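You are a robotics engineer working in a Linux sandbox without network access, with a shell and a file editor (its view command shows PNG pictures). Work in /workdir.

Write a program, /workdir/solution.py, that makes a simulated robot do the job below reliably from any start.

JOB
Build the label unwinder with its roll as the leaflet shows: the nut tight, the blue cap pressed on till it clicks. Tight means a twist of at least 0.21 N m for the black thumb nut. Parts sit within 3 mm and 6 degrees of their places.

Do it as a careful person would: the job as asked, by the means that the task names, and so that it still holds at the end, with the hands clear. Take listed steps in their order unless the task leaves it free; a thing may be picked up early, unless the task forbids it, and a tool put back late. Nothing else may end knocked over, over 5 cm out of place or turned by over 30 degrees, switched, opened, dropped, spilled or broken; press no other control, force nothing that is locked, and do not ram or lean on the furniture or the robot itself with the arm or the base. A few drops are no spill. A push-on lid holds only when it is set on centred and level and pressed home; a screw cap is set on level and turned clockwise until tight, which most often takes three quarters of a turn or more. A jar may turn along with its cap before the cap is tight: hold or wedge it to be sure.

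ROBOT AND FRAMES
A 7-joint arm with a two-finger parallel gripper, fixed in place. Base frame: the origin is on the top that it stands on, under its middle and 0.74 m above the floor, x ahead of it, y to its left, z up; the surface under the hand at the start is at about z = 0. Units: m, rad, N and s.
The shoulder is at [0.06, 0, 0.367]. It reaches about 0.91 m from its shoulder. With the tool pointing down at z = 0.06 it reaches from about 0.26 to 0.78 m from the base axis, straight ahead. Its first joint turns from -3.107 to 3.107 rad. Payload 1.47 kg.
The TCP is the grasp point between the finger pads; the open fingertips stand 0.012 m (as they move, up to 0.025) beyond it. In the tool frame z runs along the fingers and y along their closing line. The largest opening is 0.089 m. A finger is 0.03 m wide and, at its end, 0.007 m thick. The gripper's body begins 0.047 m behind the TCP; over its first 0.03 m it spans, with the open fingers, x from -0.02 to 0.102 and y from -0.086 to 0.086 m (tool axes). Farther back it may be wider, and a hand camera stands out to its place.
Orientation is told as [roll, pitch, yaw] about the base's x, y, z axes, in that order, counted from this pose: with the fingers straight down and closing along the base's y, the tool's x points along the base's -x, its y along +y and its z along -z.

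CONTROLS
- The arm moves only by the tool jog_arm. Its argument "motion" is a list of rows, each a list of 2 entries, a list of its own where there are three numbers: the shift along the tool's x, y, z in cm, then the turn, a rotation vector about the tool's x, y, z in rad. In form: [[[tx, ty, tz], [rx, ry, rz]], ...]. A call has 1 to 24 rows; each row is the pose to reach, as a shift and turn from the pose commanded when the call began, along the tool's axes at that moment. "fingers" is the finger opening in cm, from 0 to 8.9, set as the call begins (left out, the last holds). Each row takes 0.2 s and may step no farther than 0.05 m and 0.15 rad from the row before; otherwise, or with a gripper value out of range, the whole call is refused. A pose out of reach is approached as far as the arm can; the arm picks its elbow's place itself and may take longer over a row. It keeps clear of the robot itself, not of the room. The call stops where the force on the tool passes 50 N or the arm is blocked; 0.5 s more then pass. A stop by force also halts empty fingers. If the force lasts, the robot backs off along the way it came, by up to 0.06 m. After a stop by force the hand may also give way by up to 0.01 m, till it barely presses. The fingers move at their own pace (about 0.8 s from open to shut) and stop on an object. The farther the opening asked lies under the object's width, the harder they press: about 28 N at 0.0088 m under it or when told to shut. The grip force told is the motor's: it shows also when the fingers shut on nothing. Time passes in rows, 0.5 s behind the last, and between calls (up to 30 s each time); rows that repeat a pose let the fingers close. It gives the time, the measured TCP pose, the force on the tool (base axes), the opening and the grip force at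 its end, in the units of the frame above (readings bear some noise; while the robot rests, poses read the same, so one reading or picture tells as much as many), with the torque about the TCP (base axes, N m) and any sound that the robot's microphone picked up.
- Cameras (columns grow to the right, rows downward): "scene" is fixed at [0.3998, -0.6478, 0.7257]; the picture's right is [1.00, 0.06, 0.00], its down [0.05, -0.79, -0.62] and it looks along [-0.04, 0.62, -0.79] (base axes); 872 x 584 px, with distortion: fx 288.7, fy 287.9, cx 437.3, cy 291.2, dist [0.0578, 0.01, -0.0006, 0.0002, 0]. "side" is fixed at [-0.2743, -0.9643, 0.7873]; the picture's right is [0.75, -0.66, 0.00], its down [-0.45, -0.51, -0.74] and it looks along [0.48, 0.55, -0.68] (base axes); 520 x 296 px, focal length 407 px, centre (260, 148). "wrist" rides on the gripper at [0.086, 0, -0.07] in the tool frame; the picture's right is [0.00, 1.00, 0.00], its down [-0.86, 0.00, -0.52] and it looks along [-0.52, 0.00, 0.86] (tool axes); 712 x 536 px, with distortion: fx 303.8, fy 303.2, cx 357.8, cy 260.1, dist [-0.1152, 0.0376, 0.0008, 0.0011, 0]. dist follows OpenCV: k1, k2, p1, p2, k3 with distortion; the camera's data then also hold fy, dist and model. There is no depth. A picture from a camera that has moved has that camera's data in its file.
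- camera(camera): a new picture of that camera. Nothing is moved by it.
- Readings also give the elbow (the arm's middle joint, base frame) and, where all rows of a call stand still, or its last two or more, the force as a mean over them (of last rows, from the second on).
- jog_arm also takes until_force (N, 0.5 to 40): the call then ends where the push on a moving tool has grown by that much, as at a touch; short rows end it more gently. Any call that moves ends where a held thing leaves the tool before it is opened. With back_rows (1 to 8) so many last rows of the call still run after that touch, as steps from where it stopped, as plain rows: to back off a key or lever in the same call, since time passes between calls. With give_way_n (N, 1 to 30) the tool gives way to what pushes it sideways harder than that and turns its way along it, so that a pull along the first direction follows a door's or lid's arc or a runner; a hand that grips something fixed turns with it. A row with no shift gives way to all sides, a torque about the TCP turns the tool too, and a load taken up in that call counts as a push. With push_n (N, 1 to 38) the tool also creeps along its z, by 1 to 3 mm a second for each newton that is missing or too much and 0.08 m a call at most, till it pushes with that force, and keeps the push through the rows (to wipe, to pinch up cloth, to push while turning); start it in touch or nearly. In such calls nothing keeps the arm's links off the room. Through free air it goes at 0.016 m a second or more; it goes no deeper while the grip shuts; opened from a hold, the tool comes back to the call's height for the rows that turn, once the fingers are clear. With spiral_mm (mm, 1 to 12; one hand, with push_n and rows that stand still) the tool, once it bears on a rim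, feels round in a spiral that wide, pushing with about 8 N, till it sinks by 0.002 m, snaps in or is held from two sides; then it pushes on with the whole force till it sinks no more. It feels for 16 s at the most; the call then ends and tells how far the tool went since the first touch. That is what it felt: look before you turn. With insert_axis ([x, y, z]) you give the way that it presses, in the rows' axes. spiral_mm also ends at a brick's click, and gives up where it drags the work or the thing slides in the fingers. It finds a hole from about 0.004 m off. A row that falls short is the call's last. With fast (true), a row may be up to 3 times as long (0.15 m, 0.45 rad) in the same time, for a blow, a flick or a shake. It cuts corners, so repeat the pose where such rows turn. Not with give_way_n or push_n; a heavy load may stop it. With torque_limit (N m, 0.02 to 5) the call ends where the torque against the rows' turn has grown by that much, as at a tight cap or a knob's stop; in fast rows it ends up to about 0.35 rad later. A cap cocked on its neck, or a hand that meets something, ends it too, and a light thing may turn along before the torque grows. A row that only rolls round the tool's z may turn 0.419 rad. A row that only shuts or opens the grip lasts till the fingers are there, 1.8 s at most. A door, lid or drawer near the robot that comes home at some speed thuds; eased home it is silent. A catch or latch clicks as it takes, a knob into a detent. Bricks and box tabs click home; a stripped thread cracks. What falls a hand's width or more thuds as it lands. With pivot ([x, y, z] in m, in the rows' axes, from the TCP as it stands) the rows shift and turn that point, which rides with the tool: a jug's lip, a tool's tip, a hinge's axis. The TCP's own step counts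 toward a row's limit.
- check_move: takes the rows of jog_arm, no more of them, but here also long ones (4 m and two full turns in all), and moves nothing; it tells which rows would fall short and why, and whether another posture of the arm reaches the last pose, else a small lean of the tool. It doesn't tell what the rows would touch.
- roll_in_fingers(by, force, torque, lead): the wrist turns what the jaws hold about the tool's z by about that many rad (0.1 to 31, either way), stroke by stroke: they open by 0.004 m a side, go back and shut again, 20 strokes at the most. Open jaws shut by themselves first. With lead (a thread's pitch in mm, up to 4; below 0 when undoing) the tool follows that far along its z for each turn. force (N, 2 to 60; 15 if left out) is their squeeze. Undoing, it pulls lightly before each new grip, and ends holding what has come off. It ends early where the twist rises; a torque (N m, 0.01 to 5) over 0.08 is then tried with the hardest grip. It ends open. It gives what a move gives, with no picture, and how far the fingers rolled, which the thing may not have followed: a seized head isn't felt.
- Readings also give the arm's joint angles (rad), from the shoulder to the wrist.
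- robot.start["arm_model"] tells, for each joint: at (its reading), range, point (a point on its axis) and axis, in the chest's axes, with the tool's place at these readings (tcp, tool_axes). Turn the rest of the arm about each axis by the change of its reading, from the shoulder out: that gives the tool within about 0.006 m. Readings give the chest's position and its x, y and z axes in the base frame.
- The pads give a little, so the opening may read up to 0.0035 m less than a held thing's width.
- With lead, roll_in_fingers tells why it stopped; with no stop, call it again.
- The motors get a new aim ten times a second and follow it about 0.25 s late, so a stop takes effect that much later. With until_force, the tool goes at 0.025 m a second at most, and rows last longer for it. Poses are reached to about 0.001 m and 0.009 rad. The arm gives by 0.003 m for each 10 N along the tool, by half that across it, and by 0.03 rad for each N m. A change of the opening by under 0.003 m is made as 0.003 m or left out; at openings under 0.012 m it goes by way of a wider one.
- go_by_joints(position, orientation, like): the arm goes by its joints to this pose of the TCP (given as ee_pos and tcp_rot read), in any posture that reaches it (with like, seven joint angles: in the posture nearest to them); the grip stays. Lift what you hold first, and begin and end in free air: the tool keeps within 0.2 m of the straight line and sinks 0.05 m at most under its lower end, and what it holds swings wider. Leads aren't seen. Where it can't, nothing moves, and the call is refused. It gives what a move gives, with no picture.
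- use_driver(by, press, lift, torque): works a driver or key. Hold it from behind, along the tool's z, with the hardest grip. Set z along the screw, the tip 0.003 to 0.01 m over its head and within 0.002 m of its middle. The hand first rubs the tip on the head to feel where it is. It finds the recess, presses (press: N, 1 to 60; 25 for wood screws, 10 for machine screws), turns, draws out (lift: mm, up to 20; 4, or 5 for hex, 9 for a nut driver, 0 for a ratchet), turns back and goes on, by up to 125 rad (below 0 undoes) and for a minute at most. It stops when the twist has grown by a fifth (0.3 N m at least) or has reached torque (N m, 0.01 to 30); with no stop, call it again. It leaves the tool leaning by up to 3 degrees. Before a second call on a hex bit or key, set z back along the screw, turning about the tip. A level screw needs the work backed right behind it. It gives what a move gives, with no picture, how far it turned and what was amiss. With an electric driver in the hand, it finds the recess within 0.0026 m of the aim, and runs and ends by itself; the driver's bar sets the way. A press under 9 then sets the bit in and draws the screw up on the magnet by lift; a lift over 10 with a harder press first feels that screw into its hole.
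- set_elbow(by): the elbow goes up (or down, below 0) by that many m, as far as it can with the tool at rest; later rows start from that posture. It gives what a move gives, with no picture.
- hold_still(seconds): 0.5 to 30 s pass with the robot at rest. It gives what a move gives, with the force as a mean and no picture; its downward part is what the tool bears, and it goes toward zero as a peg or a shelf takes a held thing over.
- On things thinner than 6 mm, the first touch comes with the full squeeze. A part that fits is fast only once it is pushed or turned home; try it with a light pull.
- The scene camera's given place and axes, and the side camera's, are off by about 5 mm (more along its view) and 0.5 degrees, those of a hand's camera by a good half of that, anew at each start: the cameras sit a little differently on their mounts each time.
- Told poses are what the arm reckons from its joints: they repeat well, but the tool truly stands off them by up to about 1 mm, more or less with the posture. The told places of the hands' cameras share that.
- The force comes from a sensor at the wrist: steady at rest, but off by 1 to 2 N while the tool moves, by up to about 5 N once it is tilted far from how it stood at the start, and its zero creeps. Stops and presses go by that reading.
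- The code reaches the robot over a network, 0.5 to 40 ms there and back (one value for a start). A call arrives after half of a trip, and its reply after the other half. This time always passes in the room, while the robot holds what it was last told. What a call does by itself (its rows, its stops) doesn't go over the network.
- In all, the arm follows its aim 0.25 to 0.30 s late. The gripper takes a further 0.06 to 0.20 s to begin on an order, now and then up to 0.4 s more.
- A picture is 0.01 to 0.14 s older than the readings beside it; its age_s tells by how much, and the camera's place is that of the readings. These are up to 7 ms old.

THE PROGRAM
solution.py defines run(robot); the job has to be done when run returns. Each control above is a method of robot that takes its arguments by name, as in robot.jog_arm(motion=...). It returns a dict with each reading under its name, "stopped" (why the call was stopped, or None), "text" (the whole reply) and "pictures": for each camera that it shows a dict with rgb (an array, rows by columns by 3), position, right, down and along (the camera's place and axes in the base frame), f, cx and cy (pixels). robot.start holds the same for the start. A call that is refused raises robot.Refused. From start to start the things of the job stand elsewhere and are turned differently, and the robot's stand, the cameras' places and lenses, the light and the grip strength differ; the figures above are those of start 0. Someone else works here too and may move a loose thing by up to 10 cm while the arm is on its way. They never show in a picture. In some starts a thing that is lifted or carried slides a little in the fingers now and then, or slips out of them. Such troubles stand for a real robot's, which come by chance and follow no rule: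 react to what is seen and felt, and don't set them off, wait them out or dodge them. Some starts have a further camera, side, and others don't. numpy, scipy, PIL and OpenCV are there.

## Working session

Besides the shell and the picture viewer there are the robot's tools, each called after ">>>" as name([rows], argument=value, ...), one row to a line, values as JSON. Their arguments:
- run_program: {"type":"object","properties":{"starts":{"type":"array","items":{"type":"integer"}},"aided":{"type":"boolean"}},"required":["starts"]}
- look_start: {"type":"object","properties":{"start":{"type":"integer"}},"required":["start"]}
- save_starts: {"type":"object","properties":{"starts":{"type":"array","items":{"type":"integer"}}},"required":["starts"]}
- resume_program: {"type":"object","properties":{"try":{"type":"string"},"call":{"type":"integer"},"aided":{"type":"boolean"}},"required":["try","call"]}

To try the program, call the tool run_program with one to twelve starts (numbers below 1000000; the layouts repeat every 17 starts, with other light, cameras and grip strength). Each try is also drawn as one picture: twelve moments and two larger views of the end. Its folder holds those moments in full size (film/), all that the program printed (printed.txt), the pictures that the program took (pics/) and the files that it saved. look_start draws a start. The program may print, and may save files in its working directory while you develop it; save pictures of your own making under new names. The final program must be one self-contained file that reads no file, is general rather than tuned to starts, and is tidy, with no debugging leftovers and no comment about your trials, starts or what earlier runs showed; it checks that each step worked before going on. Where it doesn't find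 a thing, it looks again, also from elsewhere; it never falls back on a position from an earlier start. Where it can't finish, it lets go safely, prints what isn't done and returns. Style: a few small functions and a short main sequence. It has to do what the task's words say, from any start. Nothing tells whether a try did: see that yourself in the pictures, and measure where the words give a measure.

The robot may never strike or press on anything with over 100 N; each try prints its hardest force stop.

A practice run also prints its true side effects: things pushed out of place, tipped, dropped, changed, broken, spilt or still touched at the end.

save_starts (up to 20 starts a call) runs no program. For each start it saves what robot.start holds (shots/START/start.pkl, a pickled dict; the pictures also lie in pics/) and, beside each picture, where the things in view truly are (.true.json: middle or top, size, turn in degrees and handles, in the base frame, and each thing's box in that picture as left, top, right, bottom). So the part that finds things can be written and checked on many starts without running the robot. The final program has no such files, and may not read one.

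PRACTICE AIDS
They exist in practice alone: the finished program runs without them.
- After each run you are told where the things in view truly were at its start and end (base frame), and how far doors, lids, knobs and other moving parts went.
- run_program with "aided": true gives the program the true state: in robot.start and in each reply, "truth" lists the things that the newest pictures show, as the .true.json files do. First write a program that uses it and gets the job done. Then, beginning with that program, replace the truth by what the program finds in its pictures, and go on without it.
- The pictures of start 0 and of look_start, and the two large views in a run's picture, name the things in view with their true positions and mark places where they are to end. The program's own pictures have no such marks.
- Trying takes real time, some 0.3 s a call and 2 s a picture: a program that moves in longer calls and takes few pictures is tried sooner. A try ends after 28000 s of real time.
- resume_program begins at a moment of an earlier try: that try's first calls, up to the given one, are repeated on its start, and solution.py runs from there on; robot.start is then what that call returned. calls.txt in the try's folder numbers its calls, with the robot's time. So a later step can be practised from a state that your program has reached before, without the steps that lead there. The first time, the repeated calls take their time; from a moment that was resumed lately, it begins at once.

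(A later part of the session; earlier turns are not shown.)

>>> run_program(starts=[2018,2019,2020,2021,2022,2024,30011,47005,181818,402777,650321,888001])

```text
start 2018: the program ran to its end; ended at 547 s after 247 calls; force stops 0; side effects: none; picture: runs/039_start2018/film.png
truly, at the start (base frame, m): unwinder base middle [0.26, 0.3, 0.055], turned -90.0 degrees; green bush middle [0.137, 0.277, 0.006], turned -61.0 degrees; grey platter middle [0.253, 0.508, 0.014], turned 169.0 degrees; narrow label roll middle [0.123, 0.35, 0.02], turned -148.0 degrees; orange flange middle [0.417, 0.216, 0.013], turned -113.0 degrees; red brake ring middle [0.427, 0.096, 0.005], turned 172.0 degrees; guide spool middle [0.325, 0.144, 0.026], turned 41.0 degrees; black thumb nut middle [0.228, 0.148, 0.015], turned -148.0 degrees; blue end cap middle [0.424, 0.376, 0.009], turned -149.0 degrees; unwinder leaflet middle [0.595, 0.345, 0.133], turned -89.0 degrees; green bottle middle [0.27, 0.64, 0.044], turned 35.0 degrees
truly, at the end (base frame, m): unwinder base middle [0.259, 0.3, 0.055], turned -90.0 degrees; green bush middle [0.259, 0.335, 0.02], turned -146.0 degrees; grey platter middle [0.259, 0.335, 0.04], turned 128.0 degrees; narrow label roll middle [0.259, 0.335, 0.05], turned 140.0 degrees; orange flange middle [0.259, 0.335, 0.075], turned -160.0 degrees; red brake ring middle [0.259, 0.336, 0.093], turned -160.0 degrees; guide spool middle [0.259, 0.226, 0.048], turned 10.0 degrees; black thumb nut middle [0.259, 0.335, 0.112], turned -74.0 degrees; blue end cap middle [0.26, 0.225, 0.084], turned 122.0 degrees; unwinder leaflet middle [0.595, 0.345, 0.133], turned -89.0 degrees
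Trouble with the orange flange: the fingers hold nothing.
Trouble with the orange flange: the fingers hold nothing.
Trouble with the black thumb nut: the fingers hold nothing.
The nut bears a twist of 0.30 N m.
The cap has clicked.
The unwinder is built.

start 2019: the program ran to its end; ended at 486 s after 213 calls; force stops 0; side effects: none; picture: runs/039_start2019/film.png
truly, at the start (base frame, m): unwinder base middle [0.489, 0.102, 0.055], turned -134.0 degrees; green bush middle [0.351, 0.116, 0.006], turned 19.0 degrees; grey platter middle [0.706, 0.158, 0.014], turned 75.0 degrees; narrow label roll middle [0.237, 0.18, 0.02], turned -77.0 degrees; orange flange middle [0.592, -0.004, 0.013], turned 176.0 degrees; red brake ring middle [0.256, 0.021, 0.005], turned 153.0 degrees; guide spool middle [0.443, 0.207, 0.026], turned 124.0 degrees; black thumb nut middle [0.407, -0.113, 0.015], turned -165.0 degrees; blue end cap middle [0.356, 0.011, 0.009], turned 138.0 degrees; unwinder leaflet middle [0.696, -0.152, 0.133], turned -137.0 degrees
truly, at the end (base frame, m): unwinder base middle [0.489, 0.102, 0.055], turned -133.0 degrees; green bush middle [0.513, 0.128, 0.02], turned -3.0 degrees; grey platter middle [0.513, 0.128, 0.04], turned 23.0 degrees; narrow label roll middle [0.513, 0.128, 0.05], turned -158.0 degrees; orange flange middle [0.513, 0.128, 0.075], turned 106.0 degrees; red brake ring middle [0.513, 0.128, 0.093], turned 95.0 degrees; guide spool middle [0.438, 0.048, 0.048], turned -17.0 degrees; black thumb nut middle [0.513, 0.128, 0.112], turned 152.0 degrees; blue end cap middle [0.438, 0.048, 0.084], turned 111.0 degrees; unwinder leaflet middle [0.696, -0.152, 0.133], turned -137.0 degrees
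The nut bears a twist of 0.35 N m.
The cap has clicked.
The unwinder is built.

start 2020: the program ran to its end; ended at 464 s after 186 calls; force stops 0; side effects: none; picture: runs/039_start2020/film.png
truly, at the start (base frame, m): unwinder base middle [0.4, 0.24, 0.055], turned 180.0 degrees; green bush middle [0.513, 0.046, 0.006], turned -39.0 degrees; grey platter middle [0.599, 0.179, 0.014], turned 130.0 degrees; narrow label roll middle [0.209, 0.277, 0.02], turned 160.0 degrees; orange flange middle [0.442, 0.404, 0.013], turned -49.0 degrees; red brake ring middle [0.428, 0.128, 0.005], turned 69.0 degrees; guide spool middle [0.352, 0.365, 0.026], turned -68.0 degrees; black thumb nut middle [0.389, 0.071, 0.015], turned -51.0 degrees; blue end cap middle [0.327, 0.081, 0.009], turned 52.0 degrees
truly, at the end (base frame, m): unwinder base middle [0.4, 0.24, 0.055], turned 180.0 degrees; green bush middle [0.435, 0.24, 0.02], turned -52.0 degrees; grey platter middle [0.435, 0.24, 0.04], turned -164.0 degrees; narrow label roll middle [0.435, 0.24, 0.05], turned -178.0 degrees; orange flange middle [0.435, 0.24, 0.075], turned -18.0 degrees; red brake ring middle [0.435, 0.24, 0.093], turned 116.0 degrees; guide spool middle [0.325, 0.24, 0.048], turned -26.0 degrees; black thumb nut middle [0.435, 0.24, 0.112], turned -47.0 degrees; blue end cap middle [0.325, 0.24, 0.084], turned 95.0 degrees; unwinder leaflet middle [0.408, -0.099, 0.133], turned 175.0 degrees
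The nut bears a twist of 0.31 N m.
The cap has clicked.
The unwinder is built.

start 2021: the program ran to its end; ended at 514 s after 223 calls; force stops 0; side effects: none; picture: runs/039_start2021/film.png
truly, at the start (base frame, m): unwinder base middle [0.153, 0.422, 0.055], turned 73.0 degrees; green bush middle [0.184, 0.588, 0.006], turned 180.0 degrees; grey platter middle [0.374, 0.599, 0.014], turned 62.0 degrees; narrow label roll middle [0.276, 0.15, 0.02], turned -75.0 degrees; orange flange middle [0.297, 0.454, 0.013], turned -88.0 degrees; red brake ring middle [0.433, 0.242, 0.005], turned -160.0 degrees; guide spool middle [0.369, 0.378, 0.026], turned -95.0 degrees; black thumb nut middle [0.198, 0.101, 0.015], turned 73.0 degrees; blue end cap middle [0.408, 0.309, 0.009], turned -109.0 degrees; unwinder leaflet middle [0.59, 0.362, 0.133], turned -85.0 degrees
truly, at the end (base frame, m): unwinder base middle [0.153, 0.422, 0.055], turned 73.0 degrees; green bush middle [0.143, 0.389, 0.02], turned -89.0 degrees; grey platter middle [0.144, 0.389, 0.04], turned 163.0 degrees; narrow label roll middle [0.143, 0.389, 0.05], turned 54.0 degrees; orange flange middle [0.143, 0.389, 0.075], turned 14.0 degrees; red brake ring middle [0.143, 0.389, 0.093], turned -150.0 degrees; guide spool middle [0.175, 0.494, 0.048], turned 17.0 degrees; black thumb nut middle [0.143, 0.389, 0.112], turned -177.0 degrees; blue end cap middle [0.175, 0.494, 0.084], turned -25.0 degrees; pink bottle middle [0.2, 0.74, 0.044], turned -40.0 degrees; green bottle middle [0.27, 0.74, 0.044], turned 35.0 degrees; green bottle middle [0.2, 0.81, 0.044], turned -65.0 degrees; orange bottle middle [0.27, 0.81, 0.044], turned 10.0 degrees; purple bottle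 middle [0.34, 0.81, 0.044], turned 85.0 degrees
The nut bears a twist of 0.35 N m.
The cap has clicked.
The unwinder is built.

start 2022: the program ran to its end; ended at 535 s after 232 calls; force stops 0; side effects: none; picture: runs/039_start2022/film.png
truly, at the start (base frame, m): unwinder base middle [0.187, -0.487, 0.055], turned -38.0 degrees; green bush middle [0.178, -0.262, 0.006], turned -120.0 degrees; grey platter middle [0.419, -0.252, 0.014], turned -73.0 degrees; narrow label roll middle [0.185, -0.697, 0.02], turned -116.0 degrees; orange flange middle [0.372, -0.38, 0.013], turned 15.0 degrees; red brake ring middle [0.424, -0.489, 0.005], turned 9.0 degrees; guide spool middle [0.218, -0.774, 0.026], turned 154.0 degrees; black thumb nut middle [0.353, -0.5, 0.015], turned -28.0 degrees; blue end cap middle [0.352, -0.648, 0.009], turned -151.0 degrees
truly, at the end (base frame, m): unwinder base middle [0.187, -0.487, 0.055], turned -38.0 degrees; green bush middle [0.159, -0.465, 0.02], turned -173.0 degrees; grey platter middle [0.16, -0.465, 0.04], turned -134.0 degrees; narrow label roll middle [0.16, -0.465, 0.05], turned -166.0 degrees; orange flange middle [0.16, -0.465, 0.075], turned -64.0 degrees; red brake ring middle [0.159, -0.466, 0.093], turned -33.0 degrees; guide spool middle [0.245, -0.534, 0.048], turned -147.0 degrees; black thumb nut middle [0.159, -0.465, 0.112], turned -139.0 degrees; blue end cap middle [0.245, -0.534, 0.084], turned -123.0 degrees; unwinder leaflet middle [0.604, -0.464, 0.133], turned -89.0 degrees
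The nut bears a twist of 0.30 N m.
The cap has clicked.
The unwinder is built.

start 2024: the program ran to its end; ended at 565 s after 255 calls; force stops 0; side effects: none; picture: runs/039_start2024/film.png
truly, at the start (base frame, m): unwinder base middle [0.181, -0.744, 0.055], turned 123.0 degrees; green bush middle [0.403, -0.564, 0.006], turned -28.0 degrees; grey platter middle [0.204, -0.25, 0.014], turned 92.0 degrees; narrow label roll middle [0.294, -0.548, 0.02], turned -88.0 degrees; orange flange middle [0.382, -0.333, 0.013], turned -8.0 degrees; red brake ring middle [0.437, -0.45, 0.005], turned -74.0 degrees; guide spool middle [0.229, -0.456, 0.026], turned 12.0 degrees; black thumb nut middle [0.286, -0.436, 0.015], turned -51.0 degrees; blue end cap middle [0.179, -0.512, 0.009], turned 105.0 degrees; purple bottle middle [0.34, -0.09, 0.044], turned 85.0 degrees; green bottle middle [0.27, -0.16, 0.044], turned 35.0 degrees; pink bottle middle [0.34, -0.02, 0.044], turned 60.0 degrees; orange bottle middle [0.27, -0.09, 0.044], turned 10.0 degrees; purple bottle middle [0.27, -0.02, 0.044], turned -15.0 degrees; pink bottle middle [0.2, -0.16, 0.044], turned -40.0 degrees; green bottle middle [0.2, -0.09, 0.044], turned -65.0 degrees
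truly, at the end (base frame, m): unwinder base middle [0.108, -0.62, 0.055], turned 121.0 degrees; green bush middle [0.127, -0.65, 0.02], turned 28.0 degrees; grey platter middle [0.126, -0.65, 0.04], turned 33.0 degrees; narrow label roll middle [0.126, -0.651, 0.05], turned -157.0 degrees; orange flange middle [0.126, -0.65, 0.075], turned -98.0 degrees; red brake ring middle [0.127, -0.65, 0.093], turned -58.0 degrees; guide spool middle [0.069, -0.556, 0.048], turned -60.0 degrees; black thumb nut middle [0.126, -0.65, 0.112], turned 162.0 degrees; blue end cap middle [0.069, -0.556, 0.084], turned 41.0 degrees
Trouble with the green bush: the fingers hold nothing.
The nut bears a twist of 0.32 N m.
The cap has clicked.
The unwinder is built.

start 30011: the program ran to its end; ended at 461 s after 198 calls; force stops 0; side effects: none; picture: runs/039_start30011/film.png
truly, at the start (base frame, m): unwinder base middle [0.188, -0.379, 0.055], turned 166.0 degrees; green bush middle [0.464, -0.388, 0.006], turned -171.0 degrees; grey platter middle [0.395, -0.151, 0.014], turned -66.0 degrees; narrow label roll middle [0.334, -0.528, 0.02], turned -146.0 degrees; orange flange middle [0.384, -0.333, 0.013], turned -84.0 degrees; red brake ring middle [0.453, -0.52, 0.005], turned -3.0 degrees; guide spool middle [0.364, -0.411, 0.026], turned 179.0 degrees; black thumb nut middle [0.233, -0.674, 0.015], turned -2.0 degrees; blue end cap middle [0.008, -0.651, 0.009], turned 166.0 degrees
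truly, at the end (base frame, m): unwinder base middle [0.188, -0.378, 0.055], turned 166.0 degrees; green bush middle [0.222, -0.386, 0.02], turned -110.0 degrees; grey platter middle [0.222, -0.387, 0.04], turned -137.0 degrees; narrow label roll middle [0.222, -0.386, 0.05], turned 176.0 degrees; orange flange middle [0.222, -0.387, 0.075], turned -137.0 degrees; red brake ring middle [0.222, -0.387, 0.093], turned 66.0 degrees; guide spool middle [0.115, -0.361, 0.048], turned 135.0 degrees; black thumb nut middle [0.222, -0.387, 0.112], turned -44.0 degrees; blue end cap middle [0.115, -0.361, 0.084], turned 160.0 degrees; pink bottle middle [0.2, -0.06, 0.044], turned -40.0 degrees; green bottle middle [0.27, -0.06, 0.044], turned 35.0 degrees
The nut bears a twist of 0.35 N m.
The cap has clicked.
The unwinder is built.

start 47005: the program ran to its end; ended at 529 s after 236 calls; force stops 0; side effects: none; picture: runs/039_start47005/film.png
truly, at the start (base frame, m): unwinder base middle [0.26, -0.45, 0.055], turned -90.0 degrees; green bush middle [0.429, -0.527, 0.006], turned -171.0 degrees; grey platter middle [0.256, -0.213, 0.014], turned 70.0 degrees; narrow label roll middle [0.354, -0.608, 0.02], turned -88.0 degrees; orange flange middle [0.094, -0.392, 0.013], turned -77.0 degrees; red brake ring middle [0.448, -0.694, 0.005], turned 156.0 degrees; guide spool middle [0.158, -0.675, 0.026], turned -83.0 degrees; black thumb nut middle [0.402, -0.367, 0.015], turned 85.0 degrees; blue end cap middle [0.404, -0.422, 0.009], turned 110.0 degrees; green bottle middle [0.27, -0.11, 0.044], turned 35.0 degrees; purple bottle middle [0.34, -0.04, 0.044], turned 85.0 degrees; unwinder leaflet middle [0.582, -0.374, 0.133], turned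 -88.0 degrees; orange bottle middle [0.27, -0.04, 0.044], turned 10.0 degrees; pink bottle middle [0.2, -0.11, 0.044], turned -40.0 degrees; pink bottle middle [0.34, 0.03, 0.044], turned 60.0 degrees; green bottle middle [0.2, -0.04, 0.044], turned -65.0 degrees
truly, at the end (base frame, m): unwinder base middle [0.26, -0.45, 0.055], turned -90.0 degrees; green bush middle [0.26, -0.414, 0.02], turned -31.0 degrees; grey platter middle [0.26, -0.415, 0.04], turned 104.0 degrees; narrow label roll middle [0.26, -0.416, 0.05], turned -36.0 degrees; orange flange middle [0.26, -0.415, 0.075], turned -4.0 degrees; red brake ring middle [0.259, -0.415, 0.093], turned -97.0 degrees; guide spool middle [0.26, -0.525, 0.048], turned -2.0 degrees; black thumb nut middle [0.26, -0.415, 0.112], turned 119.0 degrees; blue end cap middle [0.26, -0.525, 0.084], turned 177.0 degrees; unwinder leaflet middle [0.582, -0.374, 0.133], turned -88.0 degrees
Trouble with the red brake ring: it is not where it was seen.
The nut bears a twist of 0.36 N m.
The cap has clicked.
The unwinder is built.

start 181818: the program ran to its end; ended at 562 s after 246 calls; force stops 0; side effects: none; picture: runs/039_start181818/film.png
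truly, at the start (base frame, m): unwinder base middle [0.4, 0.14, 0.055], turned 180.0 degrees; green bush middle [0.58, 0.19, 0.006], turned 44.0 degrees; grey platter middle [0.588, 0.044, 0.014], turned 9.0 degrees; narrow label roll middle [0.163, 0.102, 0.02], turned -6.0 degrees; orange flange middle [0.433, 0.297, 0.013], turned 13.0 degrees; red brake ring middle [0.254, 0.096, 0.005], turned -88.0 degrees; guide spool middle [0.281, 0.303, 0.026], turned -11.0 degrees; black thumb nut middle [0.239, -0.031, 0.015], turned -66.0 degrees; blue end cap middle [0.326, 0.243, 0.009], turned -175.0 degrees; unwinder leaflet middle [0.391, -0.197, 0.133], turned -180.0 degrees
truly, at the end (base frame, m): unwinder base middle [0.399, 0.14, 0.055], turned 180.0 degrees; green bush middle [0.434, 0.139, 0.02], turned 110.0 degrees; grey platter middle [0.435, 0.14, 0.04], turned 94.0 degrees; narrow label roll middle [0.434, 0.14, 0.05], turned 38.0 degrees; orange flange middle [0.434, 0.14, 0.075], turned 63.0 degrees; red brake ring middle [0.434, 0.139, 0.093], turned -60.0 degrees; guide spool middle [0.325, 0.14, 0.048], turned 13.0 degrees; black thumb nut middle [0.434, 0.14, 0.112], turned -34.0 degrees; blue end cap middle [0.324, 0.14, 0.084], turned -169.0 degrees; unwinder leaflet middle [0.391, -0.197, 0.133], turned -180.0 degrees
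The nut bears a twist of 0.34 N m.
The cap has clicked.
The unwinder is built.

start 402777: the program ran to its end; ended at 494 s after 206 calls; force stops 0; side effects: none; picture: runs/039_start402777/film.png
truly, at the start (base frame, m): unwinder base middle [0.489, 0.102, 0.055], turned -134.0 degrees; green bush middle [0.351, 0.116, 0.006], turned 19.0 degrees; grey platter middle [0.706, 0.158, 0.014], turned 75.0 degrees; narrow label roll middle [0.237, 0.18, 0.02], turned -77.0 degrees; orange flange middle [0.592, -0.004, 0.013], turned 176.0 degrees; red brake ring middle [0.256, 0.021, 0.005], turned 153.0 degrees; guide spool middle [0.443, 0.207, 0.026], turned 124.0 degrees; black thumb nut middle [0.407, -0.113, 0.015], turned -165.0 degrees; blue end cap middle [0.356, 0.011, 0.009], turned 138.0 degrees; unwinder leaflet middle [0.696, -0.152, 0.133], turned -137.0 degrees; green bottle middle [0.714, 0.332, 0.044], turned -10.0 degrees; pink bottle middle [0.665, 0.382, 0.044], turned -85.0 degrees
truly, at the end (base frame, m): unwinder base middle [0.489, 0.102, 0.055], turned -133.0 degrees; green bush middle [0.514, 0.127, 0.02], turned -3.0 degrees; grey platter middle [0.514, 0.127, 0.04], turned 21.0 degrees; narrow label roll middle [0.513, 0.128, 0.05], turned -158.0 degrees; orange flange middle [0.513, 0.128, 0.075], turned 106.0 degrees; red brake ring middle [0.514, 0.127, 0.093], turned 97.0 degrees; guide spool middle [0.438, 0.047, 0.048], turned -17.0 degrees; black thumb nut middle [0.513, 0.127, 0.112], turned 161.0 degrees; blue end cap middle [0.438, 0.047, 0.084], turned 110.0 degrees; unwinder leaflet middle [0.696, -0.152, 0.133], turned -137.0 degrees
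The nut bears a twist of 0.34 N m.
The cap has clicked.
The unwinder is built.

start 650321: the program ran to its end; ended at 552 s after 251 calls; force stops 0; side effects: none; picture: runs/039_start650321/film.png
truly, at the start (base frame, m): unwinder base middle [0.4, 0.14, 0.055], turned 180.0 degrees; green bush middle [0.58, 0.19, 0.006], turned 44.0 degrees; grey platter middle [0.588, 0.044, 0.014], turned 9.0 degrees; narrow label roll middle [0.163, 0.102, 0.02], turned -6.0 degrees; orange flange middle [0.433, 0.297, 0.013], turned 13.0 degrees; red brake ring middle [0.254, 0.096, 0.005], turned -88.0 degrees; guide spool middle [0.281, 0.303, 0.026], turned -11.0 degrees; black thumb nut middle [0.239, -0.031, 0.015], turned -66.0 degrees; blue end cap middle [0.326, 0.243, 0.009], turned -175.0 degrees
truly, at the end (base frame, m): unwinder base middle [0.4, 0.14, 0.055], turned -180.0 degrees; green bush middle [0.435, 0.14, 0.02], turned 111.0 degrees; grey platter middle [0.435, 0.14, 0.04], turned 100.0 degrees; narrow label roll middle [0.435, 0.14, 0.05], turned 38.0 degrees; orange flange middle [0.435, 0.14, 0.075], turned 63.0 degrees; red brake ring middle [0.435, 0.14, 0.093], turned -60.0 degrees; guide spool middle [0.326, 0.14, 0.048], turned 14.0 degrees; black thumb nut middle [0.435, 0.14, 0.112], turned -39.0 degrees; blue end cap middle [0.325, 0.14, 0.084], turned -170.0 degrees; unwinder leaflet middle [0.391, -0.197, 0.133], turned -180.0 degrees
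The nut bears a twist of 0.44 N m.
The cap has clicked.
The unwinder is built.

start 888001: the program ran to its end; ended at 471 s after 207 calls; force stops 0; side effects: none; picture: runs/039_start888001/film.png
truly, at the start (base frame, m): unwinder base middle [0.188, -0.379, 0.055], turned 166.0 degrees; green bush middle [0.464, -0.388, 0.006], turned -171.0 degrees; grey platter middle [0.395, -0.151, 0.014], turned -66.0 degrees; narrow label roll middle [0.334, -0.528, 0.02], turned -146.0 degrees; orange flange middle [0.384, -0.333, 0.013], turned -84.0 degrees; red brake ring middle [0.453, -0.52, 0.005], turned -3.0 degrees; guide spool middle [0.364, -0.411, 0.026], turned 179.0 degrees; black thumb nut middle [0.233, -0.674, 0.015], turned -2.0 degrees; blue end cap middle [0.008, -0.651, 0.009], turned 166.0 degrees
truly, at the end (base frame, m): unwinder base middle [0.188, -0.379, 0.055], turned 166.0 degrees; green bush middle [0.222, -0.387, 0.02], turned -103.0 degrees; grey platter middle [0.222, -0.387, 0.04], turned -142.0 degrees; narrow label roll middle [0.221, -0.387, 0.05], turned 175.0 degrees; orange flange middle [0.222, -0.387, 0.075], turned -97.0 degrees; red brake ring middle [0.222, -0.387, 0.093], turned 67.0 degrees; guide spool middle [0.115, -0.361, 0.048], turned 134.0 degrees; black thumb nut middle [0.222, -0.387, 0.112], turned -43.0 degrees; blue end cap middle [0.115, -0.361, 0.084], turned 159.0 degrees; pink bottle middle [0.2, -0.06, 0.044], turned -40.0 degrees; green bottle middle [0.27, -0.06, 0.044], turned 35.0 degrees
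The nut bears a twist of 0.30 N m.
The cap has clicked.
The unwinder is built.
```

View /workdir/runs/039_start2018/film.png

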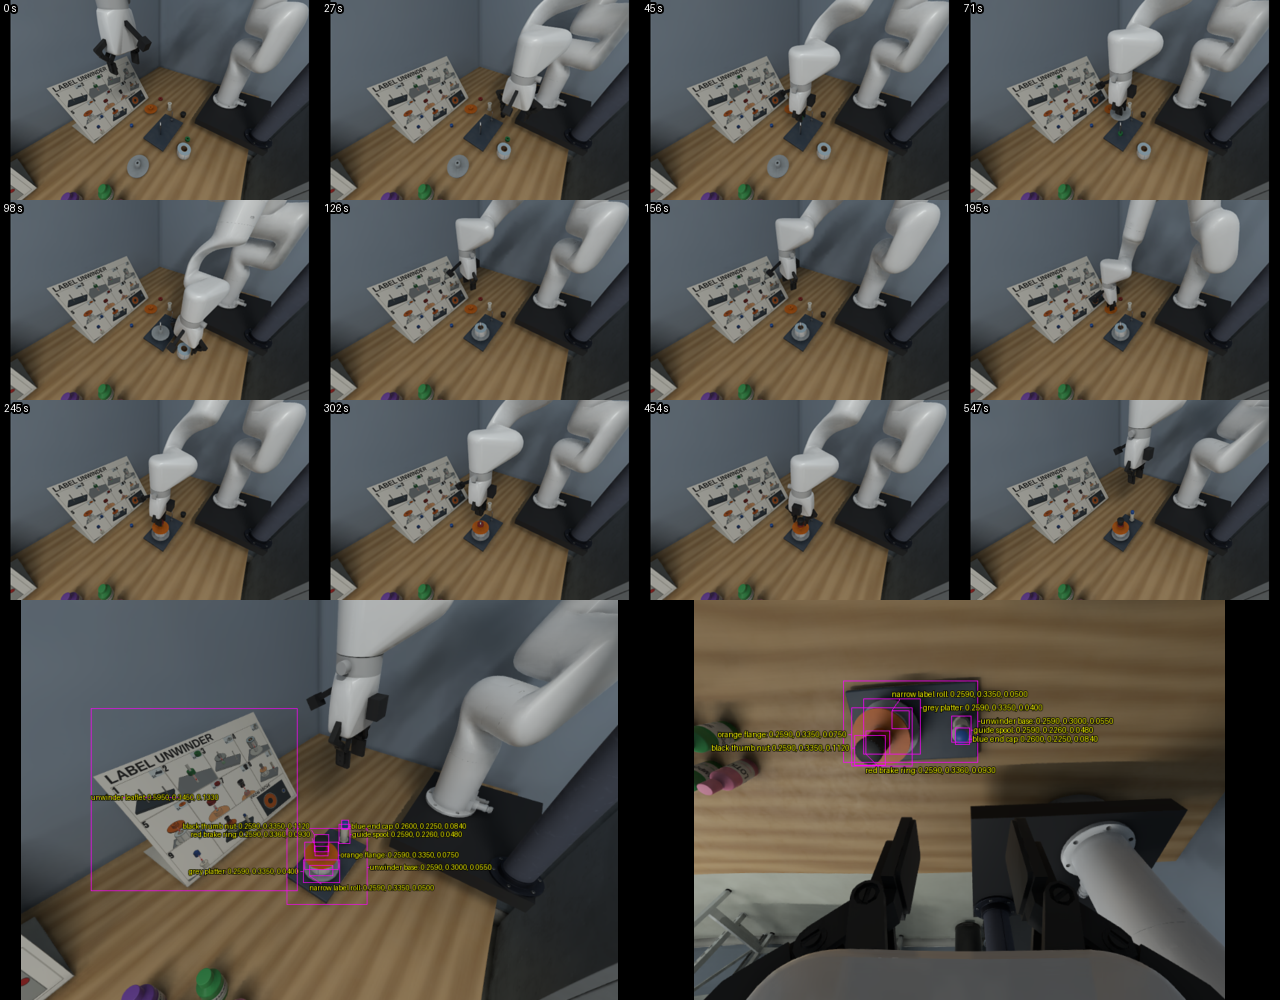

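```bash
cd /workdir; cmp solution.py runs/039_start2018/solution.py && cmp solution.py runs/037_start2006/solution.py && echo same; grep -c "development only" solution.py; grep -h Trouble runs/037_*/printed.txt runs/039_*/printed.txt | sort | uniq -c; grep -l "hold nothing" runs/037_*/printed.txt runs/039_*/printed.txt | wc -l; grep -h "twist" runs/037_*/printed.txt runs/039_*/printed.txt | sort | sed -n '1p;$p'; tail -18 solution.py
```

```text
same
0
      3 Trouble with the black thumb nut: the fingers hold nothing.
      1 Trouble with the green bush: it is not on its seat.
      3 Trouble with the green bush: the fingers hold nothing.
      1 Trouble with the green bush: the hand was stopped on its way.
      1 Trouble with the green bush: the unwinder base is out of easy reach.
      1 Trouble with the grey platter: the fingers hold nothing.
      3 Trouble with the orange flange: the fingers hold nothing.
      1 Trouble with the red brake ring: it does not go on to its post.
      1 Trouble with the red brake ring: it is not where it was seen.
7
The nut bears a twist of 0.30 N m.
The nut bears a twist of 0.44 N m.
            bench.loose.pop(part, None)
            free_hand(arm, bench, part)
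    raise Trouble(f"the {part.name} could not be put on")


def run(robot):
    arm, bench = Arm(robot), Bench()
    try:
        bench.plate = first_guess(arm)
        survey(arm, bench)
        for part in PARTS:
            mount(arm, bench, part)
        print("The unwinder is built.")
    except Trouble as why:
        print(f"Stopped: {why}. Not done:", ", ".join(part.name for part in PARTS if part not in bench.mounted))
    with suppress(Trouble):
        arm.open(0.05)
        arm.move(shifted(arm.aim, (CLEAR_HEIGHT - arm.height) * UP))
```

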